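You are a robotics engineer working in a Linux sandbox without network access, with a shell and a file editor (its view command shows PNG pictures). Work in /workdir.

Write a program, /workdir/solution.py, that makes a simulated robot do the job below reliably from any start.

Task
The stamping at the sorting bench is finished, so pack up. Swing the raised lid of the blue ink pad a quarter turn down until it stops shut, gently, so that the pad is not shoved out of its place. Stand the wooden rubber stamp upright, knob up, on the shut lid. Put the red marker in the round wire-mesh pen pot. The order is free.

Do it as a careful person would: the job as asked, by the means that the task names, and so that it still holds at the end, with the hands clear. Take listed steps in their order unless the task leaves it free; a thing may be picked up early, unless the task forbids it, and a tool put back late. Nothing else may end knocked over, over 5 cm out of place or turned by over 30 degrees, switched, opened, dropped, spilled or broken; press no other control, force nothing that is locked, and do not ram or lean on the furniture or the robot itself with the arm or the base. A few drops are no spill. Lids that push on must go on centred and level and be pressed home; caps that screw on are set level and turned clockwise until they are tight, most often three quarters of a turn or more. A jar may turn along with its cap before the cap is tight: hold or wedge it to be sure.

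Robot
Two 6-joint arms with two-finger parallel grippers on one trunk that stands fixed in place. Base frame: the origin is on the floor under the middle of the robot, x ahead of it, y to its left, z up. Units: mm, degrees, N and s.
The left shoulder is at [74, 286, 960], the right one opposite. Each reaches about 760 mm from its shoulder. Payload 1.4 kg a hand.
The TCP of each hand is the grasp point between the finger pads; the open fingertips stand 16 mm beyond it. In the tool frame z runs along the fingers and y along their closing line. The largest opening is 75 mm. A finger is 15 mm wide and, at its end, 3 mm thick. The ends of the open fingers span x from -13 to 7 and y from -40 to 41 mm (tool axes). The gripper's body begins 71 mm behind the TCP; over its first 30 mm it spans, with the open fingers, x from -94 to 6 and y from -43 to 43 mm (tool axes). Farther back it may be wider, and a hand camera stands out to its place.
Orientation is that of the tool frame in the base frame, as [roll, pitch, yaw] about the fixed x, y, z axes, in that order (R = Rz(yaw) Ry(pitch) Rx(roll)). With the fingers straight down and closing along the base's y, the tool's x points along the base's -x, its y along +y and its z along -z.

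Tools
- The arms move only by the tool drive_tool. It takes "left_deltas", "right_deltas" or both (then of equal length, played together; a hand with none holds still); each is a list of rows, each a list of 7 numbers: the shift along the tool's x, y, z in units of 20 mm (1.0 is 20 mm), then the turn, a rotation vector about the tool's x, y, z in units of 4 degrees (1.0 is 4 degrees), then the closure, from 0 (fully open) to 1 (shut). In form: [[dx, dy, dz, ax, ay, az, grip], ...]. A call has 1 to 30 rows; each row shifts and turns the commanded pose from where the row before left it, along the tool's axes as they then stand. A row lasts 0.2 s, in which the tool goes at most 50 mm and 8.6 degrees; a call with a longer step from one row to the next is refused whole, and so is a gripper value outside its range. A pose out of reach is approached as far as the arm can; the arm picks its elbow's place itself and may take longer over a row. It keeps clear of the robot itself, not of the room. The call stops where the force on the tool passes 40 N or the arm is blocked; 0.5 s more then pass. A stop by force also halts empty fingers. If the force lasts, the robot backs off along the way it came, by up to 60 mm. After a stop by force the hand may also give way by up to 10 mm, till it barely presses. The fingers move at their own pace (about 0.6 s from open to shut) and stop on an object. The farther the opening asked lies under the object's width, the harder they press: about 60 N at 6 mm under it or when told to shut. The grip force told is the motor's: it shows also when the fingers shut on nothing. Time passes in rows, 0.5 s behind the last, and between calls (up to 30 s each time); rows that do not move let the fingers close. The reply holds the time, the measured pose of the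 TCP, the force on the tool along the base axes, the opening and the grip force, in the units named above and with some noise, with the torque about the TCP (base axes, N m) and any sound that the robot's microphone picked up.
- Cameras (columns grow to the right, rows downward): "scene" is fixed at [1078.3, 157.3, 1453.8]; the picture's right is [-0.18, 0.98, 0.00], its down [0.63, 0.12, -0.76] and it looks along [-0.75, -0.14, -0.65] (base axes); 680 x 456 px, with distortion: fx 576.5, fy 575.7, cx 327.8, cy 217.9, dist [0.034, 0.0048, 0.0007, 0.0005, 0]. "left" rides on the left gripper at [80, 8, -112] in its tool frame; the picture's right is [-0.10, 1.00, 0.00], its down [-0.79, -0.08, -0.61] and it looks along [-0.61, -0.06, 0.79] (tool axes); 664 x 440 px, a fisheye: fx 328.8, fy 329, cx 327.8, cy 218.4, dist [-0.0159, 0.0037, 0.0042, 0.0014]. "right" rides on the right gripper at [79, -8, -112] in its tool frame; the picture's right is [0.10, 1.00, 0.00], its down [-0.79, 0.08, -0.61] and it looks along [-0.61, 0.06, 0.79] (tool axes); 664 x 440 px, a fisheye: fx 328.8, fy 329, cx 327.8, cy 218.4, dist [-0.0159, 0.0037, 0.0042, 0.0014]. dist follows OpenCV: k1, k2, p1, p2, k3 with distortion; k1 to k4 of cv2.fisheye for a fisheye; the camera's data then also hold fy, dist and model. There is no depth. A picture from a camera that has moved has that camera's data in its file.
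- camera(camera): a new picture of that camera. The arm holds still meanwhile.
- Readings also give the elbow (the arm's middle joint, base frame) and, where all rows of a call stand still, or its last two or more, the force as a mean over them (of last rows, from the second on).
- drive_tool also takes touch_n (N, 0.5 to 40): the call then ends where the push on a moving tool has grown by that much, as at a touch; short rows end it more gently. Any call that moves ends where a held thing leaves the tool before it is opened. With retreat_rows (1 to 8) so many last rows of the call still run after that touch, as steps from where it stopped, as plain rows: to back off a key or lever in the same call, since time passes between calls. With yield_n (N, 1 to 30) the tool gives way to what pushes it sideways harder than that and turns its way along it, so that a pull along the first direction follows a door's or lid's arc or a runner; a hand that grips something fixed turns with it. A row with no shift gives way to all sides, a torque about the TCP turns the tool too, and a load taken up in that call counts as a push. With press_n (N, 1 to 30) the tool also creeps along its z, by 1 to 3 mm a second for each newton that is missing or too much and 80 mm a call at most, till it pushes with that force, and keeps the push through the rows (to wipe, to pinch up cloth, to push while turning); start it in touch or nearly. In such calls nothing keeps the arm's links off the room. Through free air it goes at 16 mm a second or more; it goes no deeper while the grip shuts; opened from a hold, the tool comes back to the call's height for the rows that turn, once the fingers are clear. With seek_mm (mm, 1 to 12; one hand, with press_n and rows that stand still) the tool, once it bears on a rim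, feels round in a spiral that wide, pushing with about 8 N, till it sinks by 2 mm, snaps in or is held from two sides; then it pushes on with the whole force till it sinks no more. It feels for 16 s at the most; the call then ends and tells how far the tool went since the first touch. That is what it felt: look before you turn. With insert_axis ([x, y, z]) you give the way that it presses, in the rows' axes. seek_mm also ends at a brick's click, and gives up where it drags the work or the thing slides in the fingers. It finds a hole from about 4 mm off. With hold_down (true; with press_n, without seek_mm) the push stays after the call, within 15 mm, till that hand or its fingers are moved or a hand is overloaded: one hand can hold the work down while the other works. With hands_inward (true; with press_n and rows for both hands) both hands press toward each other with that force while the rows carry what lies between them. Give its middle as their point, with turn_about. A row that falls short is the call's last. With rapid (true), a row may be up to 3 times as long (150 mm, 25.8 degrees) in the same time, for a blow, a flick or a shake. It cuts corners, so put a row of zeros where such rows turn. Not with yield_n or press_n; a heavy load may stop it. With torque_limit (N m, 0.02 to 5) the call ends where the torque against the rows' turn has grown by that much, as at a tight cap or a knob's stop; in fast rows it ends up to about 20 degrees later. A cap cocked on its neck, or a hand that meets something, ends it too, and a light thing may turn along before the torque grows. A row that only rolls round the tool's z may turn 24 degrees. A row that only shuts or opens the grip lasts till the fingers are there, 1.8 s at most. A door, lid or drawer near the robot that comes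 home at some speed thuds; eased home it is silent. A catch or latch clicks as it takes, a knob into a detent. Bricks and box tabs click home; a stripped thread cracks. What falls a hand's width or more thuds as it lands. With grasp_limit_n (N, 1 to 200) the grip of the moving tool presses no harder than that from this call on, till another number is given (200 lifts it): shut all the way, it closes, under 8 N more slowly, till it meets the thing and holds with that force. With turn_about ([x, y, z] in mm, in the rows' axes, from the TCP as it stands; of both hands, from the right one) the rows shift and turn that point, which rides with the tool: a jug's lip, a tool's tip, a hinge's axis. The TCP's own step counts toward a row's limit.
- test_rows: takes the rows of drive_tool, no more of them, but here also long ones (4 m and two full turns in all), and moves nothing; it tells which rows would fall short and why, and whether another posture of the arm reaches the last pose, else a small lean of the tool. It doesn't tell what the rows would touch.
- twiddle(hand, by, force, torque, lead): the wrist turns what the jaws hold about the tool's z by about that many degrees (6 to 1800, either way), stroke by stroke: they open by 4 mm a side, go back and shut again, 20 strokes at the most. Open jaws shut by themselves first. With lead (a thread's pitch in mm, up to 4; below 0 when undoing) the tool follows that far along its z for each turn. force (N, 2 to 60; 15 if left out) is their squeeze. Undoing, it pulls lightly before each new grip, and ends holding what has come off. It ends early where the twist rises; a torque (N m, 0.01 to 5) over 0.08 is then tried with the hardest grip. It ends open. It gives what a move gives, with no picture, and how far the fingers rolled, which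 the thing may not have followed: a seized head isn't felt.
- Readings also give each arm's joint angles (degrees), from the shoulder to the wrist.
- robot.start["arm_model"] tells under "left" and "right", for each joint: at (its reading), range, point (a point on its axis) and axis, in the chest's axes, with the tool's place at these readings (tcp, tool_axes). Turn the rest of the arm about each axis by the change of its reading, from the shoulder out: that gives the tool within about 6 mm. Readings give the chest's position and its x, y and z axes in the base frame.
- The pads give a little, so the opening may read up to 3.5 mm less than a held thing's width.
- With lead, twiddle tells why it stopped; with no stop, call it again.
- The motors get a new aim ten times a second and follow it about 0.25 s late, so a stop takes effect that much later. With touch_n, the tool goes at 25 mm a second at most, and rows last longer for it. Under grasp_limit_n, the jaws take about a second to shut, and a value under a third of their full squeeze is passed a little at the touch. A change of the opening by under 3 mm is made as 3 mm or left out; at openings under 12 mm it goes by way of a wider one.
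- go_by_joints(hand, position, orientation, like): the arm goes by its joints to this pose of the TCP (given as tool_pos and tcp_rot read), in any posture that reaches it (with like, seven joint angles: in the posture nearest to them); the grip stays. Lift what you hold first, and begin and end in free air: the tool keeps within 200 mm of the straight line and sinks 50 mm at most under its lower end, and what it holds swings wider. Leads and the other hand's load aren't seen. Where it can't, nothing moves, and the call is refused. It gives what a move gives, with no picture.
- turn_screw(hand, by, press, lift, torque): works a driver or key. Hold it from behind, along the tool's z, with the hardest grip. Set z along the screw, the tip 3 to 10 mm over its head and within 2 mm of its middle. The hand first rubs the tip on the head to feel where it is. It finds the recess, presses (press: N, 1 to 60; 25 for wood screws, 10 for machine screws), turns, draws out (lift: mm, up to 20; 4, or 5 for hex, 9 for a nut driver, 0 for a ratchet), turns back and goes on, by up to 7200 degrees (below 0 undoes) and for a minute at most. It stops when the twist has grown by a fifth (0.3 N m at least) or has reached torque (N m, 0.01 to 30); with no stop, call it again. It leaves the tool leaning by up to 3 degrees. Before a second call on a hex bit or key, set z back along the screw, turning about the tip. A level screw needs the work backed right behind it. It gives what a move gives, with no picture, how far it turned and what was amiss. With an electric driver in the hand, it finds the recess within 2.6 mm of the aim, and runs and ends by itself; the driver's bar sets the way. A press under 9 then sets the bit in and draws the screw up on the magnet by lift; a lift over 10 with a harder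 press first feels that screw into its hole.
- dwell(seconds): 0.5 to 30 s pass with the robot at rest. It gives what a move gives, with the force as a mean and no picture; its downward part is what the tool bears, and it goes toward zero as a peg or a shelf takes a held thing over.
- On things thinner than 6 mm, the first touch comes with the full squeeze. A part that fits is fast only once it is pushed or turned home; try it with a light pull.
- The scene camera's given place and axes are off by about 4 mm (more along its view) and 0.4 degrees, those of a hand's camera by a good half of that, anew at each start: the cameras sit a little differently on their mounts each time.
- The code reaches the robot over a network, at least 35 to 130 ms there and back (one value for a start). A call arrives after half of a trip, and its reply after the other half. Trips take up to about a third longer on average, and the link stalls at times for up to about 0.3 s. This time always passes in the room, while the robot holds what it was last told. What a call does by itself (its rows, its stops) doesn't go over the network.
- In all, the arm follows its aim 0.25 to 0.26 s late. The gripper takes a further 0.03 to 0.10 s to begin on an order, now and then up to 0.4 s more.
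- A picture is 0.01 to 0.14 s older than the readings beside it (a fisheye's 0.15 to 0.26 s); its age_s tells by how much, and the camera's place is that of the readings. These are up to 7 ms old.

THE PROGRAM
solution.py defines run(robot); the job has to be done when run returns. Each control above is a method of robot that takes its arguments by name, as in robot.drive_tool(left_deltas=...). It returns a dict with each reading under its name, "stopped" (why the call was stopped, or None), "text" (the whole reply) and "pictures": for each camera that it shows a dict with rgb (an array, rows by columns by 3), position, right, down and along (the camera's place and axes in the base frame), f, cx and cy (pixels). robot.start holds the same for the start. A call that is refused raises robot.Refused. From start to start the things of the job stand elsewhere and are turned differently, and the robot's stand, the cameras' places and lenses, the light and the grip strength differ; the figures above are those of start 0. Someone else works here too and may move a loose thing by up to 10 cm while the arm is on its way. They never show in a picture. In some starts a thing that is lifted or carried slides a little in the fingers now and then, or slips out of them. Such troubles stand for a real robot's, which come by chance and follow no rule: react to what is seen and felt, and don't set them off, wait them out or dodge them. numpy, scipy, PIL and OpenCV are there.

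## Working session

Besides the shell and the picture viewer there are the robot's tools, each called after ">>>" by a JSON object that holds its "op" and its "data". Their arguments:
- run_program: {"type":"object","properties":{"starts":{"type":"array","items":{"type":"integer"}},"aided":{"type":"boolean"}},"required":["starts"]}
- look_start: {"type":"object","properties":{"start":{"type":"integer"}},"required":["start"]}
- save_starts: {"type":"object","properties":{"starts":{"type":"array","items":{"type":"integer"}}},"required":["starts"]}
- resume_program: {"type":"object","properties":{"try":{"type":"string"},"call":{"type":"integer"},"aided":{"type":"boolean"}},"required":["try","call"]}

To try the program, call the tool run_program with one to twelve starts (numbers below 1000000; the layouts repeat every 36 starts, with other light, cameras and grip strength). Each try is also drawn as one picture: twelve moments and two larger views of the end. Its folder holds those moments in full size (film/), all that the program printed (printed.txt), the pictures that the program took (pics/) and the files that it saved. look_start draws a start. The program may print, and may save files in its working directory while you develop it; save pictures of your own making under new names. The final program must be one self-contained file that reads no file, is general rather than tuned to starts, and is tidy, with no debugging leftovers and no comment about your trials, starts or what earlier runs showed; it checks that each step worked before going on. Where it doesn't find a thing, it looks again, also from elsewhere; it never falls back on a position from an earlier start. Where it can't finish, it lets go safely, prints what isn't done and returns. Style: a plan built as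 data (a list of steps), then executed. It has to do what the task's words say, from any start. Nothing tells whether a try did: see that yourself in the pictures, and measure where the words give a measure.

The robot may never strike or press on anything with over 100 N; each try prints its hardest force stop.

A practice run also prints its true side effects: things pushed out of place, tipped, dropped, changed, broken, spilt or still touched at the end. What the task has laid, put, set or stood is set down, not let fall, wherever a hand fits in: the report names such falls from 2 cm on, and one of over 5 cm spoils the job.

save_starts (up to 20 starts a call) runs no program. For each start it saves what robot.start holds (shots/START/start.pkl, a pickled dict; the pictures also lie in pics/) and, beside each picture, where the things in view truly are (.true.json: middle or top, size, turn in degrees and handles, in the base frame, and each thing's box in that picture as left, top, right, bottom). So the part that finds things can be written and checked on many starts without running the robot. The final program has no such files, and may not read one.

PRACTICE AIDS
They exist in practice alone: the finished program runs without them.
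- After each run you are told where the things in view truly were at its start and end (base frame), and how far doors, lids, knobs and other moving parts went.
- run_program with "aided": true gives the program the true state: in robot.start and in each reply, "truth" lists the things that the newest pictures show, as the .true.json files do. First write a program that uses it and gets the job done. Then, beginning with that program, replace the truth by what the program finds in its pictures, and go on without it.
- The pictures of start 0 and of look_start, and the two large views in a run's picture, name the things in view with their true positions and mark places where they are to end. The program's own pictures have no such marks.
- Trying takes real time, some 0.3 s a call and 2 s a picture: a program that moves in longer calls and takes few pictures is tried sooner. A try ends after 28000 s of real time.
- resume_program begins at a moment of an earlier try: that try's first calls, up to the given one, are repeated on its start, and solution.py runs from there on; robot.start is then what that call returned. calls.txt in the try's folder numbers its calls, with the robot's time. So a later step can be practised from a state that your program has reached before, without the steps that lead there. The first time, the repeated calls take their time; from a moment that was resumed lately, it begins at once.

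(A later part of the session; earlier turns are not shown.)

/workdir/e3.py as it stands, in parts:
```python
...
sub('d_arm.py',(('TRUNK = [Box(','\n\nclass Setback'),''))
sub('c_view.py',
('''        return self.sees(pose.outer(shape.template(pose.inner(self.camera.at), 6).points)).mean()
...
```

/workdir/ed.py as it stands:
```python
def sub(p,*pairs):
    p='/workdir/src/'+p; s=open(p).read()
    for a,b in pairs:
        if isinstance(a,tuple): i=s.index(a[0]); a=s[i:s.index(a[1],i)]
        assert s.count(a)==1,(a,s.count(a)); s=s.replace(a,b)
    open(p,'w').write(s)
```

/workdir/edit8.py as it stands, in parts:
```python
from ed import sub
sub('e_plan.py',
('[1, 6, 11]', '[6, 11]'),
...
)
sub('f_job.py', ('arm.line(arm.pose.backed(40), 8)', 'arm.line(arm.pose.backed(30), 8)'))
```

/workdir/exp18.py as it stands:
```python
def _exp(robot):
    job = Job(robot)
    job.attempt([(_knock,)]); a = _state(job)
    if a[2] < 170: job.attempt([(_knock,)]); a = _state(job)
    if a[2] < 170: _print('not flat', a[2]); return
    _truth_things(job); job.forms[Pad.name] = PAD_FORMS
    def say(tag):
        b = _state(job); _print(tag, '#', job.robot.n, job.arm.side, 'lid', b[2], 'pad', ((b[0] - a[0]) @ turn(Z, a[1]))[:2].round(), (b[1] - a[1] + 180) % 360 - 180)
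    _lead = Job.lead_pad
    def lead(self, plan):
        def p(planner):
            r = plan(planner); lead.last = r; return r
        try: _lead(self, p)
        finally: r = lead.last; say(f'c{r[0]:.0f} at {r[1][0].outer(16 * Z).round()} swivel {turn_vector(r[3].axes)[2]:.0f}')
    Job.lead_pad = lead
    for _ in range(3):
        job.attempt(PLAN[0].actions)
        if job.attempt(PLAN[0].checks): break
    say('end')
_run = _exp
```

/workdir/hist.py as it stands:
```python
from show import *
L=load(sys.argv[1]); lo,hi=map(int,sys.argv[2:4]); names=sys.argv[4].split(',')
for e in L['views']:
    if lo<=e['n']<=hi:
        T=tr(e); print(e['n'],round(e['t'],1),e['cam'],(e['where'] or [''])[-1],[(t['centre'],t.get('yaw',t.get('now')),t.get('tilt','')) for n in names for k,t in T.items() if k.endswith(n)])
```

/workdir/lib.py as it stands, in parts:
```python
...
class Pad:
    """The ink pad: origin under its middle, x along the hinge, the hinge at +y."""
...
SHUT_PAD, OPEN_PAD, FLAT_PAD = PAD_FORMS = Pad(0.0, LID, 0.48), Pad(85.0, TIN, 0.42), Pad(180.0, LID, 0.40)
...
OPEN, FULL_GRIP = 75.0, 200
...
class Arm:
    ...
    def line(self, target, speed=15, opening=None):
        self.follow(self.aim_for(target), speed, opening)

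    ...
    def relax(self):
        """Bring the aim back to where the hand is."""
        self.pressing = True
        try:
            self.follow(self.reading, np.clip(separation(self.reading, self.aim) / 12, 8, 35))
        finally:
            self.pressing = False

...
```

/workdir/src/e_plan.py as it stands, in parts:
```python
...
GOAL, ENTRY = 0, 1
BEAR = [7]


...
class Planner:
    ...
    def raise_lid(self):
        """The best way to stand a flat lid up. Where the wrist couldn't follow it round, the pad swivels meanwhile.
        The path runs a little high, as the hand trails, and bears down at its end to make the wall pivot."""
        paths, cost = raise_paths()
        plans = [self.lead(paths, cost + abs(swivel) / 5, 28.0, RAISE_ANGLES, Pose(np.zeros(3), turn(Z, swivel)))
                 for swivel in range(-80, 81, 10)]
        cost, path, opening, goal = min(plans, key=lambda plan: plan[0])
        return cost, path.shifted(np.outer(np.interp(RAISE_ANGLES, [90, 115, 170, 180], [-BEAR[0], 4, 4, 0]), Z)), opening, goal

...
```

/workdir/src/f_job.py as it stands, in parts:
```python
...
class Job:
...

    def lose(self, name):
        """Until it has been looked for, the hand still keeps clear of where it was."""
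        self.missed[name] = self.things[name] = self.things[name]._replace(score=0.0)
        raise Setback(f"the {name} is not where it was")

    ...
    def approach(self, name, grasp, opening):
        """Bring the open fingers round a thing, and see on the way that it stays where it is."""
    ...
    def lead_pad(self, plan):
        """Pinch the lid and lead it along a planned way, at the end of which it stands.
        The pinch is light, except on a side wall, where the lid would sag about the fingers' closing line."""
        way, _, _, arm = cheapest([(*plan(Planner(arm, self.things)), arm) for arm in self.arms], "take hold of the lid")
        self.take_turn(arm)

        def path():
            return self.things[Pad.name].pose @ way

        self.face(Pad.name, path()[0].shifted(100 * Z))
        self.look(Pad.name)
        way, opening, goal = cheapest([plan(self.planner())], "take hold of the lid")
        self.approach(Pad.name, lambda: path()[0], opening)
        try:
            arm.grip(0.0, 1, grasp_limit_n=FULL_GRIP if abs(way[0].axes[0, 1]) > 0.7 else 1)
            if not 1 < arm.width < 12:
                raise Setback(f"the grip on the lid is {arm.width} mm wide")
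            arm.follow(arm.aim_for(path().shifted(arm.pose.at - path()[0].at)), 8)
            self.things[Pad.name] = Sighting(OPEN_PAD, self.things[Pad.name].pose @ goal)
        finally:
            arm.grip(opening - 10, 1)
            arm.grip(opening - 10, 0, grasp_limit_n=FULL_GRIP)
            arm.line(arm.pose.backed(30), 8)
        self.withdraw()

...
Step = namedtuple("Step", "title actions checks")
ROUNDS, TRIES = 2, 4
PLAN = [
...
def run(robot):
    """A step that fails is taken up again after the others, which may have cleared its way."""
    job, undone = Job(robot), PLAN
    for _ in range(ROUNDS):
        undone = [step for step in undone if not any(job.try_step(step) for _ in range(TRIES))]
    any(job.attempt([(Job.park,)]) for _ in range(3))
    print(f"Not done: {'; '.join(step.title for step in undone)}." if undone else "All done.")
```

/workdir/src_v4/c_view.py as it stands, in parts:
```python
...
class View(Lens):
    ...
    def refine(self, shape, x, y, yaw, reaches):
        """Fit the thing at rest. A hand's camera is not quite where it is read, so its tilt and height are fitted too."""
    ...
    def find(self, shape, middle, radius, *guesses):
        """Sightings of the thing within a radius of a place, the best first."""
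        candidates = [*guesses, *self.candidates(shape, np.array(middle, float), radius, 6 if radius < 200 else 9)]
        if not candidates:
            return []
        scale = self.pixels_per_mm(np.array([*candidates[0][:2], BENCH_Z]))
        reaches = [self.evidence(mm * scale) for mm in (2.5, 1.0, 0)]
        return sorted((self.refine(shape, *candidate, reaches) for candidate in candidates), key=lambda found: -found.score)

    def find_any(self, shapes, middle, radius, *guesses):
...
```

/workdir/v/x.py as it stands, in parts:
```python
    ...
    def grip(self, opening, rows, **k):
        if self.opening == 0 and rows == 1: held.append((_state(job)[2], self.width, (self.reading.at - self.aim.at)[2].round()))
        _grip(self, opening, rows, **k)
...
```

>>> {"op": "run_program", "data": {"starts": [2,14,16,19,21,5], "aided": true}}

```text
start 2: the program ran to its end; ended at 326 s after 158 calls; force stops 0; side effects: none; picture: runs/060_start2/film.png
truly, at the start (base frame, mm): ink pad lid middle [618.0, -80.0, 764.0], turned to 85.0 degrees (shut 0.0, open 180.0); rubber stamp middle [430.0, -339.0, 759.0], turned -74.0 degrees; ink pad middle [601.0, -45.0, 726.0], turned -154.0 degrees; red marker middle [565.0, 55.0, 727.0], turned -90.0 degrees; pen pot middle [436.0, 207.0, 769.0], turned -167.0 degrees
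truly, at the end (base frame, mm): ink pad lid middle [623.0, -77.0, 764.0], turned to 86.2 degrees (shut 0.0, open 180.0); rubber stamp middle [430.0, -339.0, 759.0], turned -74.0 degrees; ink pad middle [604.0, -42.0, 726.0], turned -151.0 degrees; red marker middle [565.0, 55.0, 727.0], turned -90.0 degrees; pen pot middle [436.0, 207.0, 769.0], turned -167.0 degrees
truly, parts that move: ink pad lid turns from 0 (shut) to 180 (open) degrees: 85 at the start, 82.5 to 180 on the way, 86.2 at the end; large catalogue cover turns from 0 (shut) to 178 (open) degrees: -0 at the start, -0 to -0 on the way, -0 at the end
V7 y106 sw0 86.8 2.4 7.0 -> 86.9 [-0.  2.] -3
V14 y106 sw10 84.6 2.4 13.0 -> 84.6 [-8.  2.] -3
V14 y106 sw0 82.5 2.4 13.0 -> 84.9 [-0. -4.] 1
V7 y106 sw0 85.8 2.4 7.0 -> 86.2 [ 3. -4.] -1

start 14: the program ran to its end; ended at 313 s after 161 calls; force stops 0; side effects: none; picture: runs/060_start14/film.png
truly, at the start (base frame, mm): ink pad lid middle [537.0, -284.0, 764.0], turned to 85.0 degrees (shut 0.0, open 180.0); rubber stamp middle [377.0, -172.0, 759.0], turned 3.0 degrees; ink pad middle [538.0, -245.0, 726.0], turned 179.0 degrees; red marker middle [515.0, 55.0, 727.0], turned -90.0 degrees; pen pot middle [356.0, 122.0, 769.0], turned -130.0 degrees
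truly, at the end (base frame, mm): ink pad lid middle [546.0, -286.0, 764.0], turned to 88.1 degrees (shut 0.0, open 180.0); rubber stamp middle [377.0, -172.0, 759.0], turned 3.0 degrees; ink pad middle [537.0, -246.0, 726.0], turned -166.0 degrees; red marker middle [515.0, 55.0, 727.0], turned -90.0 degrees; pen pot middle [356.0, 122.0, 769.0], turned -130.0 degrees
truly, parts that move: ink pad lid turns from 0 (shut) to 180 (open) degrees: 85 at the start, 80.6 to 180 on the way, 88.1 at the end; large catalogue cover turns from 0 (shut) to 178 (open) degrees: -0 at the start, -0 to -0 on the way, -0 at the end
V7 y106 sw0 90.1 2.5 6.0 -> 90.1 [-1. -4.] 3
V14 y106 sw0 81.8 2.7 12.0 -> 81.8 [0. 7.] 3
V14 y106 sw10 80.6 2.7 12.0 -> 80.7 [0. 3.] -2
V7 y106 sw0 88.2 2.6 5.0 -> 88.1 [ 0. -7.] 1

start 16: the program ran to its end; ended at 132 s after 74 calls; force stops 0; side effects: ink pad was pushed out of place; picture: runs/060_start16/film.png
truly, at the start (base frame, mm): ink pad lid middle [546.0, -148.0, 764.0], turned to 85.0 degrees (shut 0.0, open 180.0); rubber stamp middle [427.0, -262.0, 759.0], turned 146.0 degrees; ink pad middle [572.0, -119.0, 726.0], turned 138.0 degrees; red marker middle [565.0, 55.0, 727.0], turned -90.0 degrees; pen pot middle [448.0, 184.0, 769.0], turned -180.0 degrees
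truly, at the end (base frame, mm): ink pad lid middle [624.0, -57.0, 733.0], turned to -0.0 degrees (shut 0.0, open 180.0); rubber stamp middle [427.0, -262.0, 759.0], turned 146.0 degrees; ink pad middle [624.0, -57.0, 726.0], turned -177.0 degrees; red marker middle [565.0, 55.0, 727.0], turned -90.0 degrees; pen pot middle [448.0, 184.0, 769.0], turned -180.0 degrees
truly, parts that move: ink pad lid turns from 0 (shut) to 180 (open) degrees: 85 at the start, -0 to 180 on the way, -0 at the end
#34 t67 setback: the grip on the lid is 0.0 mm wide
V7 y106 sw40 180.0 0.0 4.0 -> 180.0 [  4. -88.] -39
V14 y106 sw60 85.0 2.5 12.0 -> -0.0 [-1.  6.] -16
not flat -0.0

start 19: the program ran to its end; ended at 185 s after 87 calls; force stops 0; side effects: ink pad was pushed out of place; picture: runs/060_start19/film.png
truly, at the start (base frame, mm): ink pad lid middle [500.0, -94.0, 764.0], turned to 85.0 degrees (shut 0.0, open 180.0); rubber stamp middle [351.0, -317.0, 759.0], turned 153.0 degrees; ink pad middle [500.0, -133.0, 726.0], turned 0.0 degrees; red marker middle [515.0, 55.0, 727.0], turned -90.0 degrees; pen pot middle [347.0, 146.0, 769.0], turned 17.0 degrees; marker cap middle [581.0, 55.0, 727.0], turned -90.0 degrees
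truly, at the end (base frame, mm): ink pad lid middle [595.0, -95.0, 725.0], turned to 176.9 degrees (shut 0.0, open 180.0); rubber stamp middle [351.0, -317.0, 759.0], turned 153.0 degrees; ink pad middle [535.0, -137.0, 726.0], turned -55.0 degrees; red marker middle [515.0, 55.0, 727.0], turned -90.0 degrees; pen pot middle [384.0, 53.0, 769.0], turned 18.0 degrees
truly, parts that move: ink pad lid turns from 0 (shut) to 180 (open) degrees: 85 at the start, 85 to 180 on the way, 176.9 at the end
V7 y106 sw-50 86.0 2.3 12.0 -> 85.6 [15. -3.] 1
V14 y106 sw0 85.2 2.3 17.0 -> 85.9 [15. 11.] -6
#73 t182 setback: there is no free way to take hold of the lid
V14 y82 sw20 -> 176.9 [0. 0.] -20
#74 t182 setback: there is no free way to take hold of the lid
V7 y82 sw20 -> 176.9 [0. 0.] -20

start 21: the program ran to its end; ended at 239 s after 123 calls; force stops 0; side effects: none; picture: runs/060_start21/film.png
truly, at the start (base frame, mm): ink pad lid middle [560.0, -74.0, 764.0], turned to 85.0 degrees (shut 0.0, open 180.0); rubber stamp middle [536.0, -239.0, 759.0], turned -96.0 degrees; ink pad middle [584.0, -43.0, 726.0], turned 142.0 degrees; red marker middle [565.0, 55.0, 727.0], turned -90.0 degrees; pen pot middle [476.0, 330.0, 769.0], turned -85.0 degrees; marker cap middle [631.0, 55.0, 727.0], turned -90.0 degrees
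truly, at the end (base frame, mm): ink pad lid middle [560.0, -55.0, 733.0], turned to -0.0 degrees (shut 0.0, open 180.0); rubber stamp middle [536.0, -239.0, 759.0], turned -96.0 degrees; ink pad middle [560.0, -55.0, 726.0], turned 145.0 degrees; red marker middle [565.0, 55.0, 727.0], turned -90.0 degrees; pen pot middle [476.0, 330.0, 769.0], turned -85.0 degrees
truly, parts that move: ink pad lid turns from 0 (shut) to 180 (open) degrees: 85 at the start, -0 to 180 on the way, -0 at the end
V7 y106 sw0 83.5 2.7 9.0 -> 84.3 [1. 2.] -3
V14 y106 sw10 85.6 2.7 16.0 -> 85.6 [-10.   4.] -7
V14 y106 sw0 83.8 2.7 16.0 -> -0.0 [20. 13.] 3
not flat -0.0

start 5: the program ran to its end; ended at 299 s after 148 calls; force stops 0; side effects: ink pad was pushed out of place; picture: runs/060_start5/film.png
truly, at the start (base frame, mm): ink pad lid middle [490.0, -53.0, 764.0], turned to 85.0 degrees (shut 0.0, open 180.0); rubber stamp middle [374.0, -112.0, 759.0], turned 70.0 degrees; ink pad middle [527.0, -40.0, 726.0], turned 109.0 degrees; red marker middle [515.0, 55.0, 727.0], turned -90.0 degrees; pen pot middle [574.0, 161.0, 769.0], turned 133.0 degrees; marker cap middle [581.0, 55.0, 727.0], turned -90.0 degrees
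truly, at the end (base frame, mm): ink pad lid middle [497.0, -105.0, 764.0], turned to 89.5 degrees (shut 0.0, open 180.0); rubber stamp middle [374.0, -112.0, 759.0], turned 70.0 degrees; ink pad middle [513.0, -67.0, 726.0], turned 157.0 degrees; red marker middle [515.0, 55.0, 727.0], turned -90.0 degrees; pen pot middle [574.0, 161.0, 769.0], turned 133.0 degrees
truly, parts that move: ink pad lid turns from 0 (shut) to 180 (open) degrees: 85 at the start, 83.6 to 180 on the way, 89.5 at the end
V7 y106 sw40 88.1 2.5 10.0 -> 88.1 [-7.  4.] -9
V14 y106 sw30 85.9 2.8 14.0 -> 86.8 [-2.  6.] -8
V14 y106 sw0 83.6 2.8 12.0 -> 85.7 [ 1. 10.] -2
V7 y106 sw0 89.5 2.5 6.0 -> 89.5 [2. 4.] -3
```

```bash
cd /workdir; export OMP_NUM_THREADS=1 OPENBLAS_NUM_THREADS=1; cat > edit9.py <<'E'
from ed import sub
sub('e_plan.py',
('[-BEAR[0], 4, 4, 0]', '[-13, 4, 4, 0]'),
('\nBEAR = [7]', ''),
)
sub('f_job.py', ('''path()[0].at)), 8)
''', '''path()[0].at)), 8)
            arm.relax()
'''))
E
python edit9.py; sed -i 's/return np.array(T\["ink pad"\]\["centre"\]), T\[.ink pad.\]\[.yaw.\], T\[.ink pad lid.\]\[.now.\]/p = T.get("ink pad", dict(centre=[0,0,0], yaw=0)); return np.array(p["centre"]), p["yaw"], T.get("ink pad lid", {}).get("now", -1)/' exp12.py; grep -n "p = T.get" exp12.py; cat exp4.py exp12.py exp18.py > v/x.py; ./mk.sh v/x.py
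```

```text
4:    p = T.get("ink pad", dict(centre=[0,0,0], yaw=0)); return np.array(p["centre"]), p["yaw"], T.get("ink pad lid", {}).get("now", -1)
```

>>> {"op": "run_program", "data": {"starts": [0,5,7,16,18,21,24,33], "aided": true}}

```text
start 0: the program ran to its end; ended at 204 s after 102 calls; force stops 0; side effects: none; picture: runs/061_start0/film.png
truly, at the start (base frame, mm): ink pad lid middle [424.0, -157.0, 764.0], turned to 85.0 degrees (shut 0.0, open 180.0); rubber stamp middle [567.0, -231.0, 759.0], turned 124.0 degrees; ink pad middle [463.0, -162.0, 726.0], turned 83.0 degrees; red marker middle [565.0, 55.0, 727.0], turned -90.0 degrees; pen pot middle [427.0, 309.0, 769.0], turned -148.0 degrees
truly, at the end (base frame, mm): ink pad lid middle [467.0, -163.0, 733.0], turned to -0.0 degrees (shut 0.0, open 180.0); rubber stamp middle [567.0, -231.0, 759.0], turned 124.0 degrees; ink pad middle [467.0, -163.0, 726.0], turned 83.0 degrees; red marker middle [565.0, 55.0, 727.0], turned -90.0 degrees; pen pot middle [427.0, 309.0, 769.0], turned -148.0 degrees; marker cap middle [631.0, 55.0, 727.0], turned -90.0 degrees; oblong clear tub middle [799.0, -9.0, 754.0], turned -92.0 degrees
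truly, parts that move: ink pad lid turns from 0 (shut) to 180 (open) degrees: 85 at the start, -0 to 180 on the way, -0 at the end
c16 at [  0. 106.   6.] swivel 50 # 44 left lid 72.3 pad [ 3. 15.] 37.0
c0 at [ 0. 30. 64.] swivel -37 # 69 right lid 80.5 pad [-0. -5.] 0.0
end # 98 right lid -0.0 pad [-0. -5.] 0.0

start 5: the program ran to its end; ended at 468 s after 238 calls; force stops 0; side effects: none; picture: runs/061_start5/film.png
truly, at the start (base frame, mm): ink pad lid middle [490.0, -53.0, 764.0], turned to 85.0 degrees (shut 0.0, open 180.0); rubber stamp middle [374.0, -112.0, 759.0], turned 70.0 degrees; ink pad middle [527.0, -40.0, 726.0], turned 109.0 degrees; red marker middle [515.0, 55.0, 727.0], turned -90.0 degrees; pen pot middle [574.0, 161.0, 769.0], turned 133.0 degrees; marker cap middle [581.0, 55.0, 727.0], turned -90.0 degrees
truly, at the end (base frame, mm): ink pad lid middle [558.0, -85.0, 733.0], turned to -0.0 degrees (shut 0.0, open 180.0); rubber stamp middle [374.0, -112.0, 759.0], turned 70.0 degrees; ink pad middle [558.0, -85.0, 726.0], turned 101.0 degrees; red marker middle [515.0, 55.0, 727.0], turned -90.0 degrees; pen pot middle [574.0, 161.0, 769.0], turned 133.0 degrees; marker cap middle [581.0, 55.0, 727.0], turned -90.0 degrees; oblong clear tub middle [749.0, -9.0, 754.0], turned -92.0 degrees; oblong transfer offcut middle [750.0, -277.0, 725.0], its own corners [[735.0, -252.0, 724.0], [737.0, -304.0, 724.0], [765.0, -303.0, 724.0], [763.0, -251.0, 724.0]], 100% lying open; cut-out transfer middle [773.0, -261.0, 725.0], its own corners [[746.0, -236.0, 724.0], [747.0, -285.0, 726.0], [799.0, -267.0, 724.0], [799.0, -254.0, 724.0]], 100% lying open; pointed transfer offcut middle [786.0, -311.0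, 724.0], its own corners [[771.0, -301.0, 724.0], [771.0, -301.0, 724.0], [797.0, -323.0, 724.0], [800.0, -302.0, 724.0]], 100% lying open
truly, parts that move: ink pad lid turns from 0 (shut) to 180 (open) degrees: 85 at the start, -0 to 180 on the way, -0 at the end
c19 at [ 34. 106.   5.] swivel 40 # 38 left lid 90.1 pad [-6.  3.] 30.0
c1 at [ 0. 30. 68.] swivel -30 # 62 left lid 180.0 pad [-5. -7.] 0.0
#69 t147 setback: the ink pad is not as it was thought to be
#73 t157 setback: the lid is not seen to be shut
c20 at [ 34. 106.   5.] swivel 50 # 102 left lid 91.9 pad [-12.  -0.] 40.0
c1 at [ 0. 30. 68.] swivel -40 # 133 left lid 180.0 pad [-4. -1.] 1.0
#140 t287 setback: the ink pad is not as it was thought to be
#144 t296 setback: the lid is not seen to be shut
c20 at [ 34. 106.   5.] swivel 50 # 173 left lid 89.7 pad [-7.  4.] 39.0
c1 at [ 0. 30. 68.] swivel -40 # 203 left lid 78.1 pad [-1.  3.] 0.0
end # 230 right lid -0.0 pad [-53. -16.] -8.0

start 7: the program ran to its end; ended at 244 s after 111 calls; force stops 0; side effects: none; picture: runs/061_start7/film.png
truly, at the start (base frame, mm): ink pad lid middle [457.0, -124.0, 764.0], turned to 85.0 degrees (shut 0.0, open 180.0); rubber stamp middle [328.0, -165.0, 759.0], turned 150.0 degrees; ink pad middle [418.0, -126.0, 726.0], turned -87.0 degrees; red marker middle [465.0, 5.0, 727.0], turned -90.0 degrees; pen pot middle [500.0, 90.0, 769.0], turned 180.0 degrees; marker cap middle [531.0, 5.0, 727.0], turned -90.0 degrees
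truly, at the end (base frame, mm): ink pad lid middle [411.0, -125.0, 733.0], turned to -0.0 degrees (shut 0.0, open 180.0); rubber stamp middle [328.0, -165.0, 759.0], turned 150.0 degrees; ink pad middle [411.0, -125.0, 726.0], turned -87.0 degrees; red marker middle [465.0, 5.0, 727.0], turned -90.0 degrees; pen pot middle [500.0, 90.0, 769.0], turned 180.0 degrees; marker cap middle [531.0, 5.0, 727.0], turned -90.0 degrees; oblong clear tub middle [699.0, -59.0, 754.0], turned -92.0 degrees; oblong transfer offcut middle [700.0, -327.0, 725.0], its own corners [[685.0, -302.0, 724.0], [687.0, -354.0, 724.0], [715.0, -353.0, 724.0], [713.0, -301.0, 724.0]], 100% lying open; cut-out transfer middle [723.0, -311.0, 725.0], its own corners [[696.0, -286.0, 724.0], [697.0, -335.0, 726.0], [749.0, -317.0, 724.0], [749.0, -304.0, 724.0]], 100% lying open; pointed transfer offcut middle [736.0, -361.0, 724.0], its own corners [[721.0, -351.0, 724.0], [721.0, -351.0, 724.0], [747.0, -373.0, 724.0], [750.0, -352.0, 724.0]], 100% lying open
truly, parts that move: ink pad lid turns from 0 (shut) to 180 (open) degrees: 85 at the start, -0 to 180 on the way, -0 at the end
c1035 at [-34. 106.   2.] swivel -30 # 16 right lid 180.0 pad [0. 0.] 0.0
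#16 t44 setback: there is no free way to take hold of the lid
#20 t59 setback: the lid is not seen to be shut
c38 at [-34. 106.   4.] swivel 50 # 47 right lid 68.8 pad [-3. -5.] 36.0
#47 t114 setback: the right arm stopped short: stopped in row 29 (right hand): the held thing left the tool; the commanded pose is now the measured one
#52 t125 setback: the ink pad is not as it was thought to be
c0 at [ 0. 30. 64.] swivel -35 # 78 right lid 83.5 pad [-1. -8.] 0.0
end # 106 right lid -0.0 pad [-1. -8.] 0.0

start 16: the program ran to its end; ended at 258 s after 130 calls; force stops 0; side effects: none; picture: runs/061_start16/film.png
truly, at the start (base frame, mm): ink pad lid middle [546.0, -148.0, 764.0], turned to 85.0 degrees (shut 0.0, open 180.0); rubber stamp middle [427.0, -262.0, 759.0], turned 146.0 degrees; ink pad middle [572.0, -119.0, 726.0], turned 138.0 degrees; red marker middle [565.0, 55.0, 727.0], turned -90.0 degrees; pen pot middle [448.0, 184.0, 769.0], turned -180.0 degrees
truly, at the end (base frame, mm): ink pad lid middle [567.0, -123.0, 733.0], turned to -0.0 degrees (shut 0.0, open 180.0); rubber stamp middle [427.0, -262.0, 759.0], turned 146.0 degrees; ink pad middle [567.0, -123.0, 726.0], turned 137.0 degrees; red marker middle [565.0, 55.0, 727.0], turned -90.0 degrees; pen pot middle [448.0, 184.0, 769.0], turned -180.0 degrees; marker cap middle [631.0, 55.0, 727.0], turned -90.0 degrees; oblong clear tub middle [799.0, -9.0, 754.0], turned -92.0 degrees; oblong transfer offcut middle [800.0, -277.0, 725.0], its own corners [[785.0, -252.0, 724.0], [787.0, -304.0, 724.0], [815.0, -303.0, 724.0], [813.0, -251.0, 724.0]], 100% lying open; cut-out transfer middle [823.0, -261.0, 725.0], its own corners [[796.0, -236.0, 724.0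], [797.0, -285.0, 726.0], [849.0, -267.0, 724.0], [849.0, -254.0, 724.0]], 100% lying open; pointed transfer offcut middle [836.0, -311.0, 724.0], its own corners [[821.0, -301.0, 724.0], [821.0, -301.0, 724.0], [847.0, -323.0, 724.0], [850.0, -302.0, 724.0]], 100% lying open; coral bowl middle [964.0, -161.0, 763.0], turned -90.0 degrees; blank grey slip middle [793.0, -493.0, 731.0], its own corners [[781.0, -466.0, 730.0], [784.0, -521.0, 730.0], [805.0, -520.0, 730.0], [802.0, -465.0, 729.0]], 100% lying open
truly, parts that move: ink pad lid turns from 0 (shut) to 180 (open) degrees: 85 at the start, -0 to 180 on the way, -0 at the end; large catalogue cover turns from 0 (shut) to 178 (open) degrees: -0 at the start, -0 to -0 on the way, -0 at the end
c16 at [ 34. 106.   5.] swivel 40 # 35 left lid 180.0 pad [-6. 22.] 27.0
#35 t76 setback: the left arm stopped short: stopped in row 22 (left hand): the held thing left the tool; the commanded pose is now the measured one
#40 t86 setback: the lid is not seen to be shut
c16 at [-34. 106.   6.] swivel 30 # 71 right lid 77.6 pad [-17.  31.] 54.0
c2 at [ 0. 30. 69.] swivel -54 # 97 right lid 72.8 pad [2. 6.] -1.0
end # 125 right lid -0.0 pad [1. 5.] -1.0

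start 18: the program ran to its end; ended at 221 s after 108 calls; force stops 0; side effects: none; picture: runs/061_start18/film.png
truly, at the start (base frame, mm): ink pad lid middle [468.0, -172.0, 764.0], turned to 85.0 degrees (shut 0.0, open 180.0); rubber stamp middle [332.0, -325.0, 759.0], turned -75.0 degrees; ink pad middle [429.0, -174.0, 726.0], turned -87.0 degrees; red marker middle [465.0, 5.0, 727.0], turned -90.0 degrees; pen pot middle [350.0, 139.0, 769.0], turned -155.0 degrees; marker cap middle [531.0, 5.0, 727.0], turned -90.0 degrees
truly, at the end (base frame, mm): ink pad lid middle [434.0, -179.0, 733.0], turned to -0.0 degrees (shut 0.0, open 180.0); rubber stamp middle [332.0, -325.0, 759.0], turned -75.0 degrees; ink pad middle [434.0, -179.0, 726.0], turned -87.0 degrees; red marker middle [465.0, 5.0, 727.0], turned -90.0 degrees; pen pot middle [350.0, 139.0, 769.0], turned -155.0 degrees; marker cap middle [531.0, 5.0, 727.0], turned -90.0 degrees; oblong clear tub middle [699.0, -59.0, 754.0], turned -92.0 degrees; oblong transfer offcut middle [700.0, -327.0, 725.0], its own corners [[685.0, -302.0, 724.0], [687.0, -354.0, 724.0], [715.0, -353.0, 724.0], [713.0, -301.0, 724.0]], 100% lying open; cut-out transfer middle [723.0, -311.0, 725.0], its own corners [[696.0, -286.0, 724.0], [697.0, -335.0, 726.0], [749.0, -317.0, 724.0], [749.0, -304.0, 724.0]], 100% lying open; pointed transfer offcut middle [736.0, -361.0, 724.0], its own corners [[721.0, -351.0, 724.0], [721.0, -351.0, 724.0], [747.0, -373.0, 724.0], [750.0, -352.0, 724.0]], 100% lying open; coral bowl middle [864.0, -211.0, 763.0], turned -90.0 degrees
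truly, parts that move: ink pad lid turns from 0 (shut) to 180 (open) degrees: 85 at the start, -0 to 180 on the way, -0 at the end
c1037 at [-34. 106.   2.] swivel -40 # 13 right lid 180.0 pad [0. 0.] 0.0
#13 t32 setback: there is no free way to take hold of the lid
#17 t44 setback: the lid is not seen to be shut
c23 at [-34. 106.   1.] swivel -30 # 46 right lid 82.9 pad [ 6. -5.] -27.0
c0 at [ 0. 30. 64.] swivel 27 # 75 right lid 77.0 pad [5. 4.] 0.0
end # 103 right lid -0.0 pad [5. 4.] 0.0

start 21: the program ran to its end; ended at 236 s after 111 calls; force stops 0; side effects: none; picture: runs/061_start21/film.png
truly, at the start (base frame, mm): ink pad lid middle [560.0, -74.0, 764.0], turned to 85.0 degrees (shut 0.0, open 180.0); rubber stamp middle [536.0, -239.0, 759.0], turned -96.0 degrees; ink pad middle [584.0, -43.0, 726.0], turned 142.0 degrees; red marker middle [565.0, 55.0, 727.0], turned -90.0 degrees; pen pot middle [476.0, 330.0, 769.0], turned -85.0 degrees; marker cap middle [631.0, 55.0, 727.0], turned -90.0 degrees
truly, at the end (base frame, mm): ink pad lid middle [510.0, -53.0, 733.0], turned to -0.0 degrees (shut 0.0, open 180.0); rubber stamp middle [536.0, -239.0, 759.0], turned -96.0 degrees; ink pad middle [510.0, -53.0, 726.0], turned 144.0 degrees; red marker middle [565.0, 55.0, 727.0], turned -90.0 degrees; pen pot middle [476.0, 330.0, 769.0], turned -85.0 degrees; marker cap middle [631.0, 55.0, 727.0], turned -90.0 degrees; extra large white button middle [750.0, 59.0, 730.0], turned -73.0 degrees; oblong clear tub middle [799.0, -9.0, 754.0], turned -92.0 degrees; oblong transfer offcut middle [800.0, -277.0, 725.0], its own corners [[785.0, -252.0, 724.0], [787.0, -304.0, 724.0], [815.0, -303.0, 724.0], [813.0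, -251.0, 724.0]], 100% lying open; cut-out transfer middle [824.0, -261.0, 725.0], its own corners [[797.0, -236.0, 724.0], [797.0, -285.0, 726.0], [849.0, -267.0, 724.0], [849.0, -254.0, 724.0]], 100% lying open; pointed transfer offcut middle [836.0, -311.0, 724.0], its own corners [[821.0, -301.0, 724.0], [821.0, -301.0, 724.0], [847.0, -323.0, 724.0], [850.0, -302.0, 724.0]], 100% lying open
truly, parts that move: ink pad lid turns from 0 (shut) to 180 (open) degrees: 85 at the start, -0 to 180 on the way, -0 at the end
c8 at [ 34. 106.   5.] swivel 0 # 43 left lid 180.0 pad [-2.  6.] -8.0
#48 t112 setback: the ink pad is not as it was thought to be
#52 t122 setback: the lid is not seen to be shut
c8 at [-34. 106.   5.] swivel 0 # 79 left lid 84.5 pad [3. 3.] -8.0
end # 106 right lid -0.0 pad [2. 2.] -8.0

start 24: the program ran to its end; ended at 69 s after 33 calls; force stops 0; side effects: none; picture: runs/061_start24/film.png
truly, at the start (base frame, mm): ink pad lid middle [565.0, -71.0, 764.0], turned to 85.0 degrees (shut 0.0, open 180.0); rubber stamp middle [440.0, -207.0, 759.0], turned -170.0 degrees; ink pad middle [562.0, -110.0, 726.0], turned -5.0 degrees; red marker middle [615.0, 55.0, 727.0], turned -90.0 degrees; pen pot middle [470.0, 274.0, 769.0], turned -116.0 degrees
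truly, at the end (base frame, mm): ink pad lid middle [568.0, -37.0, 723.0], turned to 180.0 degrees (shut 0.0, open 180.0); rubber stamp middle [440.0, -207.0, 759.0], turned -170.0 degrees; ink pad middle [562.0, -109.0, 726.0], turned -5.0 degrees; red marker middle [615.0, 55.0, 727.0], turned -90.0 degrees; pen pot middle [470.0, 274.0, 769.0], turned -116.0 degrees; marker cap middle [681.0, 55.0, 727.0], turned -90.0 degrees; oblong clear tub middle [849.0, -9.0, 754.0], turned -92.0 degrees; peach lid middle [842.0, 278.0, 732.0], turned -90.0 degrees
truly, parts that move: ink pad lid turns from 0 (shut) to 180 (open) degrees: 85 at the start, 85 to 180 on the way, 180 at the end
c17 at [-34. 106.   6.] swivel -20 # 21 left lid 180.0 pad [0. 0.] 0.0
#21 t54 setback: the ink pad has been moved
solution.py:488: RuntimeWarning: invalid value encountered in divide
  return values[:, :len(bins)] @ weights / weights.sum() * values[:, len(bins):].mean(1) ** 2
#23 t60 setback: there is no free way to see the ink pad
c1160125 at [ 34. 106.   7.] swivel 80 # 25 left lid 180.0 pad [0. 0.] 0.0
#25 t63 setback: there is no free way to take hold of the lid
#26 t63 setback: there is no free way to see the ink pad
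c1160125 at [ 34. 106.   7.] swivel 80 # 27 left lid 180.0 pad [0. 0.] 0.0
#27 t63 setback: there is no free way to take hold of the lid
#28 t63 setback: there is no free way to see the ink pad
end # 28 left lid 180.0 pad [0. 0.] 0.0

start 33: the program ran to its end; ended at 201 s after 100 calls; force stops 0; side effects: none; picture: runs/061_start33/film.png
truly, at the start (base frame, mm): ink pad lid middle [430.0, -164.0, 764.0], turned to 85.0 degrees (shut 0.0, open 180.0); rubber stamp middle [419.0, -333.0, 759.0], turned 10.0 degrees; ink pad middle [445.0, -128.0, 726.0], turned 157.0 degrees; red marker middle [515.0, 5.0, 727.0], turned -90.0 degrees; pen pot middle [502.0, 137.0, 769.0], turned 18.0 degrees; marker cap middle [581.0, 5.0, 727.0], turned -90.0 degrees
truly, at the end (base frame, mm): ink pad lid middle [437.0, -125.0, 733.0], turned to -0.0 degrees (shut 0.0, open 180.0); rubber stamp middle [419.0, -333.0, 759.0], turned 10.0 degrees; ink pad middle [437.0, -125.0, 726.0], turned 157.0 degrees; red marker middle [515.0, 5.0, 727.0], turned -90.0 degrees; pen pot middle [502.0, 137.0, 769.0], turned 18.0 degrees; marker cap middle [581.0, 5.0, 727.0], turned -90.0 degrees; oblong clear tub middle [749.0, -59.0, 754.0], turned -92.0 degrees; oblong transfer offcut middle [750.0, -327.0, 725.0], its own corners [[735.0, -302.0, 724.0], [737.0, -354.0, 724.0], [765.0, -353.0, 724.0], [763.0, -301.0, 724.0]], 100% lying open; cut-out transfer middle [773.0, -311.0, 725.0], its own corners [[746.0, -286.0, 724.0], [747.0, -335.0, 726.0], [799.0, -317.0, 724.0], [799.0, -304.0, 724.0]], 100% lying open; pointed transfer offcut middle [786.0, -361.0, 724.0], its own corners [[771.0, -351.0, 724.0], [771.0, -351.0, 724.0], [797.0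, -373.0, 724.0], [800.0, -352.0, 724.0]], 100% lying open
truly, parts that move: ink pad lid turns from 0 (shut) to 180 (open) degrees: 85 at the start, -0 to 180 on the way, -0 at the end
c10 at [ 34. 106.   5.] swivel -10 # 36 left lid 90.1 pad [ 7. -8.] -10.0
c0 at [ 0. 30. 64.] swivel 10 # 44 right lid 90.1 pad [ 7. -8.] -10.0
#44 t104 setback: the red marker has been moved
c0 at [ 0. 30. 64.] swivel 10 # 66 right lid 82.0 pad [ 9. -1.] 0.0
end # 95 right lid -0.0 pad [ 9. -1.] 0.0
```

```bash
cd /workdir; export OMP_NUM_THREADS=1 OPENBLAS_NUM_THREADS=1; python show.py 061:24 finds 10 28 | grep -v scene | cut -c1-260; python show.py 061:24 moves 8 28 | cut -c1-200;  python show.py 061:5 moves 40 63 | cut -c1-200; python show.py 061:24 views "[21]"
```

```text
14 left lead_pad/look any None share None -> ('OPEN_PAD', [523, -42, 728], 0.92, 'tilt', 0.4, 'sag', -0.5) off None {'SHUT_PAD': 0.92, 'OPEN_PAD': 0.72, 'FLAT_PAD': 0.64, 'LEANING_PAD': 0.92} 
14 left lead_pad/look again FLAT_PAD share 1.0 -> ('FLAT_PAD', [565, -92, 728], 0.64, 'tilt', 8.4, 'sag', -17.7) off 24 {} 
14 left lead_pad/look any None share None -> ('MARKER', [644, 64, 727], 1.44, 'tilt', 0.0, 'sag', 0.0) off None {'MARKER': 1.44} 
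14 left lead_pad/look again MARKER share 0.96 -> ('MARKER', [644, 64, 727], 1.44, 'tilt', 0.0, 'sag', 0.0) off 28 {} 
18 left approach/confirm any None share None -> ('FLAT_PAD', [561, -97, 728], 0.95, 'tilt', 2.2, 'sag', -2.6) off None {'FLAT_PAD': 0.95} 
18 left approach/confirm again FLAT_PAD share 1.0 -> ('FLAT_PAD', [561, -97, 728], 0.95, 'tilt', 2.2, 'sag', -2.6) off 7 {} 
21 left approach/confirm any None share None -> ('FLAT_PAD', [5783, -4275, 728], 3.56, 'tilt', 8.0, 'sag', 4.1) off None {'FLAT_PAD': 3.56} 
21 left approach/confirm again FLAT_PAD share 0.21 -> ('FLAT_PAD', [5783, -4275, 728], 3.56, 'tilt', 8.0, 'sag', 4.1) off 6825 {} 
8 29.6 r 23 do/retire/travel [232.4, -505.4, 1019.0] lag [-1.1, 1.3, -1.0] 0.1 F [0, 1, -1] w 0.0  
12 39.1 l 23 lead_pad/face/travel [505.6, 3.6, 841.1] lag [-1.5, 3.2, 3.3] 0.4 F [-3, 2, 2] w 75.0  
15 47.7 l 4 approach/travel/grip [507.3, 2.2, 841.2] lag [0.2, 1.8, 3.4] 0.3 F [-3, 3, 0] w 27.9  
16 49.4 l 4 lead_pad/approach/travel [541.9, 18.6, 776.7] lag [2.4, -1.9, 7.8] 0.7 F [0, -1, 2] w 27.9  
19 54.0 l 3 lead_pad/approach/settle [538.7, 20.0, 745.4] lag [1.3, -2.5, 6.5] 0.4 F [-4, 3, 3] w 27.9  
22 60.2 l 10 attempt/do/withdraw [533.3, 24.1, 820.8] lag [-4.0, 1.7, -10.1] 0.9 F [0, 0, -4] w 27.9  
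24 63.0 l 4 attempt/do/withdraw [534.9, 23.7, 851.1] lag [-2.4, 1.4, -11.8] 1.0 F [0, 0, -2] w 27.9  
41 95.9 l 22 lead_pad/face/travel [437.3, -22.9, 899.7] lag [-2.4, 2.6, 1.2] 0.6 F [-5, 5, -2] w 75.0  
44 102.7 l 4 approach/travel/grip [437.4, -23.4, 900.0] lag [-2.3, 2.1, 1.5] 0.7 F [-3, 2, 0] w 49.9  
45 104.4 l 4 lead_pad/approach/travel [493.0, -80.9, 856.6] lag [0.8, -1.2, 4.5] 1.0 F [-11, 8, -1] w 49.9  
48 108.6 l 3 lead_pad/approach/settle [492.8, -79.3, 829.7] lag [0.2, -0.5, 8.2] 0.8 F [0, 0, 2] w 49.9  
49 109.4 l 1 lead_pad/approach/settle [492.4, -80.3, 825.0] lag [-1.2, -0.9, 7.0] 0.7 F [1, 0, 3] w 49.9  
52 113.7 l 2 lead_pad/approach/settle [496.5, -80.8, 810.3] lag [-2.5, -0.8, 5.3] 0.3 F [-10, 7, 1] w 49.9  
53 114.5 l 1 lead_pad/approach/settle [499.1, -81.0, 811.3] lag [-1.9, -1.8, 4.8] 0.3 F [-3, 2, 0] w 49.9  
54 115.5 l 2 lead_pad/approach/settle [500.7, -80.2, 802.6] lag [0.2, -2.0, 9.7] 0.7 F [2, -2, 2] w 49.9  
55 116.2 l 1 lead_pad/approach/settle [498.7, -79.7, 796.4] lag [0.3, -1.7, 8.3] 0.6 F [-1, 0, 2] w 49.9  
56 120.6 l 2 do/lead_pad/grip [498.4, -79.0, 794.4] lag [0.0, -1.0, 6.3] 0.5 F [2, -2, 2] w 7.4  
57 123.3 l 8 attempt/do/lead_pad [497.0, -58.2, 793.6] lag [1.4, -1.3, 5.5] 0.6 F [2, -1, 3] w 7.4  
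58 124.1 l 1 attempt/do/lead_pad [496.5, -59.1, 796.0] lag [-0.4, -0.9, 2.4] 0.1 F [4, -2, -1] w 7.4  
59 125.4 l 2 do/lead_pad/grip [496.6, -58.8, 795.7] lag [-0.3, -0.6, 2.1] 0.1 F [1, -1, 1] w 40.3  
60 126.2 l 1 do/lead_pad/grip [496.6, -58.8, 795.7] lag [-0.3, -0.6, 2.1] 0.1 F [1, 0, 1] w 40.3  
61 127.8 l 5 attempt/do/lead_pad [493.3, -41.9, 810.4] lag [-0.6, -1.8, -6.9] 0.6 F [5, -3, -1] w 40.3  
62 129.6 l 6 do/lead_pad/withdraw [492.3, -38.7, 858.5] lag [-1.5, 1.5, -10.7] 1.2 F [1, -2, -2] w 40.3  
63 136.7 l 30 do/retire/travel [245.5, 480.7, 1011.8] lag [0.3, -1.7, 1.8] 0.6 F [-5, -2, -4] w 40.3  
[21]
```

View /workdir/v/s.png

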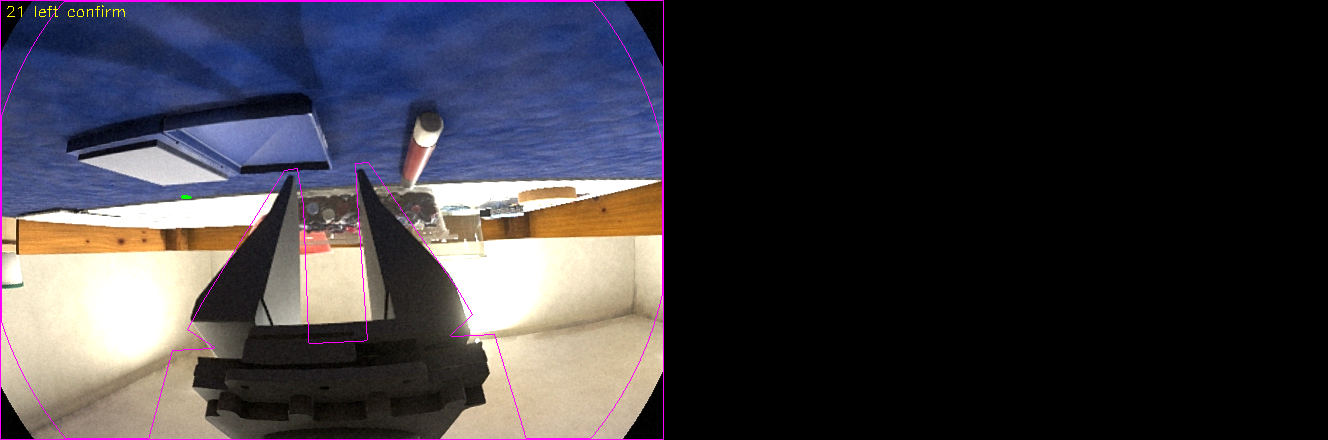

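```bash
cd /workdir; export OMP_NUM_THREADS=1 OPENBLAS_NUM_THREADS=1; cat show.py | head -60; python hist.py 061:5 38 70 pad,lid | cut -c1-130
```

```text
"""show.py RUN:START moves [from to] | views [n,...] [scale] | finds"""
from dev import *
import glob, lib
def load(run):
    return pickle.load(open('/workdir/runs/%03d_start%s'%(int(run.split(':')[0]),run.split(':')[1])+'/log.pkl','rb'))
def pic(e):
    p=dict(e['picture']); p['rgb']=cv2.imdecode(p['rgb'],1); return p
def blind(e,p): return np.unpackbits(e['blind'])[:p['rgb'].shape[0]*p['rgb'].shape[1]].reshape(p['rgb'].shape[:2]).astype(bool)
def mkview(e,mask=True):
    p=pic(e); v=View(p)
    if 'camera' in e: v.camera=Pose(*e['camera']); v.likeliest=e['likeliest']
    v.tcp=e['tcp']
    if mask: v.blind=blind(e,p)
    return v
def sg(x): return x and Sighting(getattr(lib,x[0]),Pose(*x[1]),*x[2:])
def seen_pose(tcp,s):
    """pose in the frame of the view's (uncorrected) camera"""
    if tcp is None: return s.pose
    return Pose(tcp+s.tilt.T@(s.pose.at+s.sag*Z-tcp),s.tilt.T@s.pose.axes)
def render(e,gain=1.3,marks=True):
    p=pic(e); im=np.clip(p['rgb'][:,:,::-1]*gain,0,255).astype(np.uint8).copy()
    if not marks: return im
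    cs,_=cv2.findContours(blind(e,p).astype(np.uint8),cv2.RETR_LIST,cv2.CHAIN_APPROX_NONE); cv2.drawContours(im,cs,-1,(255,0,255),1)
    def dots(v,sh,pose,col):
        t=sh.template(pose.inner(v.camera.at),3.5)
        for a,b in zip(*v.project(pose.outer(t.points))): cv2.circle(im,(int(round(a)),int(round(b))),1,col,-1)
    for f in e['finds']:
        v=Lens(p,Pose(*f['camera']))
        if f['new']: s=sg(f['new']); dots(v,s.shape,seen_pose(f['tcp'],s),(0,255,0))
        elif f['old']: s=sg(f['old']); dots(v,s.shape,s.pose,(0,0,255))
    for side,a in e['arms'].items():
        if a['load']: dots(Lens(p,Pose(*e['camera'])),getattr(lib,a['load'][0]),Pose(*a['pose'])@Pose(*a['load'][1]),(0,255,255))
    return im
def tr(e): return {t['name']:t for t in e['truth'] or []} if not isinstance(e['truth'],dict) else e['truth']
np.set_printoptions(legacy="1.25")
if __name__=='__main__':
    L=load(sys.argv[1])
    if sys.argv[2]=='moves':
        lo,hi=(map(int,sys.argv[3:5]) if len(sys.argv)>3 else (0,9999))
        for m in L['moves']:
            if lo<=m['n']<=hi:
                R=Rotation.from_euler('xyz',m['rot'],degrees=True).as_matrix()
                print(m['n'],m['t'],m['side'][0],m['rows'],'/'.join(m['where'][-3:]),m['pos'],'lag',(m['pos']-m['aim'][0]).round(1).tolist(),f"{np.linalg.norm(turn_vector(R@m['aim'][1].T)):.1f}",'F',np.round(m['F']).astype(int).tolist(),'w',m['w'],m['stopped'] or '',m['extra'] or '')
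    elif sys.argv[2]=='finds':
        lo,hi=(map(int,sys.argv[3:5]) if len(sys.argv)>3 else (0,9999))
        for e in L['views']:
            if lo<=e['n']<=hi:
                for f in e['finds']:
                    best={}
                    for x in f['all']: best[x[0]]=max(best.get(x[0],-9),x[2])
                    s=sg(f['new'])
                    print(e['n'],e['cam'],'/'.join(e['where'][-2:]),f['kind'][5:],f['old'] and f['old'][0],'share',f['share'] and round(f['share'],2),'->',s and (f['new'][0],s.place.round().astype(int).tolist(),round(s.score,2),'tilt',round(np.linalg.norm(turn_vector(s.tilt)),1),'sag',round(s.sag,1)),'off',f['offset'] and round(f['offset']),{k:round(v,2) for k,v in best.items()},e['notes'] or '')
    else:
        ns=eval(sys.argv[3]) if len(sys.argv)>3 and sys.argv[3] else None
        E=[e for e in L['views'] if ns is None or e['n'] in ns]
        sc=float(sys.argv[4]) if len(sys.argv)>4 else (0.5 if len(E)>9 else 0.75 if len(E)>4 else 1)
        sheet([render(e,marks=sys.argv[2]=='views') for e in E],'v/s.png',cols=4 if sc<=0.5 else 3 if sc<1 else 2,scale=sc,labels=[f"{e['n']} {e['cam']} {(e['where'] or [''])[-1]}" for e in E]); print([e['n'] for e in E])
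40 89.3 scene survey_pad [([525.0, -47.0, 726.0], 139.0, 0), ([497.0, -79.0, 764.0], 90.1, '')]
42 95.9 scene glance [([525.0, -47.0, 726.0], 139.0, 0), ([497.0, -79.0, 764.0], 90.1, '')]
43 95.9 left look [([525.0, -47.0, 726.0], 139.0, 0), ([497.0, -79.0, 764.0], 90.1, '')]
46 104.4 scene glance [([525.0, -47.0, 726.0], 139.0, 0), ([497.0, -79.0, 764.0], 90.1, ''), ([742.0, 278.0, 732.0], -90.0, 0)]
47 104.4 left confirm [([525.0, -47.0, 726.0], 139.0, 0), ([497.0, -79.0, 764.0], 90.1, '')]
50 109.4 scene glance [([525.0, -47.0, 726.0], 139.0, 0), ([497.0, -79.0, 764.0], 90.1, '')]
51 109.4 left confirm [([525.0, -47.0, 726.0], 139.0, 0), ([497.0, -79.0, 764.0], 90.1, '')]
65 137.7 scene survey_pad [([534.0, -43.0, 726.0], 109.0, 0), ([465.0, -68.0, 723.0], 180.0, '')]
68 147.4 scene glance [([534.0, -43.0, 726.0], 109.0, 0), ([465.0, -68.0, 723.0], 180.0, '')]
69 147.4 right look [([534.0, -43.0, 726.0], 109.0, 0), ([465.0, -68.0, 723.0], 180.0, '')]
70 147.4 scene glance [([534.0, -43.0, 726.0], 109.0, 0), ([465.0, -68.0, 723.0], 180.0, '')]
```

```bash
cd /workdir; export OMP_NUM_THREADS=1 OPENBLAS_NUM_THREADS=1; cat > edit10.py <<'E'
from ed import sub
sub('c_view.py',
('''        return sorted((self.refine(shape, *candidate, reaches) for candidate in candidates), key=lambda found: -found.score)
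''', '''        found = [self.refine(shape, *candidate, reaches) for candidate in candidates]
        return sorted((new for new in found if np.hypot(*(new.place - middle)[:2]) < radius + 50), key=lambda new: -new.score)
'''),
('''@ weights / weights.sum() *''', '''@ weights / (weights.sum() + 1e-6) *'''),
)
sub('f_job.py',
('''        The pinch is light, except on a side wall, where the lid would sag about the fingers' closing line."""''',
 '''        The pinch is firm, except on the far wall of a flat lid, which has to pivot in it."""'''),
('''        self.approach(Pad.name, lambda: path()[0], opening)
        try:
            arm.grip(0.0, 1, grasp_limit_n=FULL_GRIP if abs(way[0].axes[0, 1]) > 0.7 else 1)
''', '''        self.approach(Pad.name, lambda: path()[0], opening)
        far_wall = self.things[Pad.name].shape is FLAT_PAD and abs(way[0].axes[0, 1]) < 0.7
        try:
            arm.grip(0.0, 1, grasp_limit_n=1 if far_wall else FULL_GRIP)
'''),
('''    def lose(self, name):''', '''    def doubt_everything(self):
        self.things.update({name: thing._replace(score=0.0) for name, thing in self.things.items()})

    def lose(self, name):'''),
('ROUNDS, TRIES = 2, 4', 'ROUNDS, TRIES = 3, 3'),
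('''    """A step that fails is taken up again after the others, which may have cleared its way."""''',
 '''    """A step that fails is taken up afresh after the others, which may have cleared its way."""'''),
('''for _ in range(TRIES))]
''', '''for _ in range(TRIES))]
        job.doubt_everything()
'''),
)
E
python edit10.py; grep -n "\.score" src/[d-f]*.py; cat exp4.py exp12.py exp18.py > v/x.py; ./mk.sh v/x.py
```

```text
src/f_job.py:103:        lost = [name for name in names if name not in self.things or not self.things[name].score]
src/f_job.py:113:            if found and found[0].score > 1.2 and not (name in self.missed and found[0].matches(self.missed[name], 40)):
src/f_job.py:128:                    if found.score > 1 and any(found.matches(guess, 35) for guess in guesses):
src/f_job.py:131:                    if found.score > 1:
src/f_job.py:139:        if new is None or new.score < 0.45:
src/f_job.py:155:                if new and new.score > 1:
src/f_job.py:169:        if in_sight and new and new.score > 0.9 + np.linalg.norm(turn_vector(new.tilt)) / 8:
src/f_job.py:178:        return new.pose if new and new.score > 0.9 and new.matches(old, 60) else old.pose
src/f_job.py:368:        if pad.shape is not SHUT_PAD or pad.score < 1.1:
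src/f_job.py:382:            if any(lying.score > 1 and not lying.overlaps(pot) for lying in view.find(MARKER, pot.place, 190)):
src/f_job.py:396:                if stamp.shape is STAMP_ON_LID and stamp.score > 1:
```

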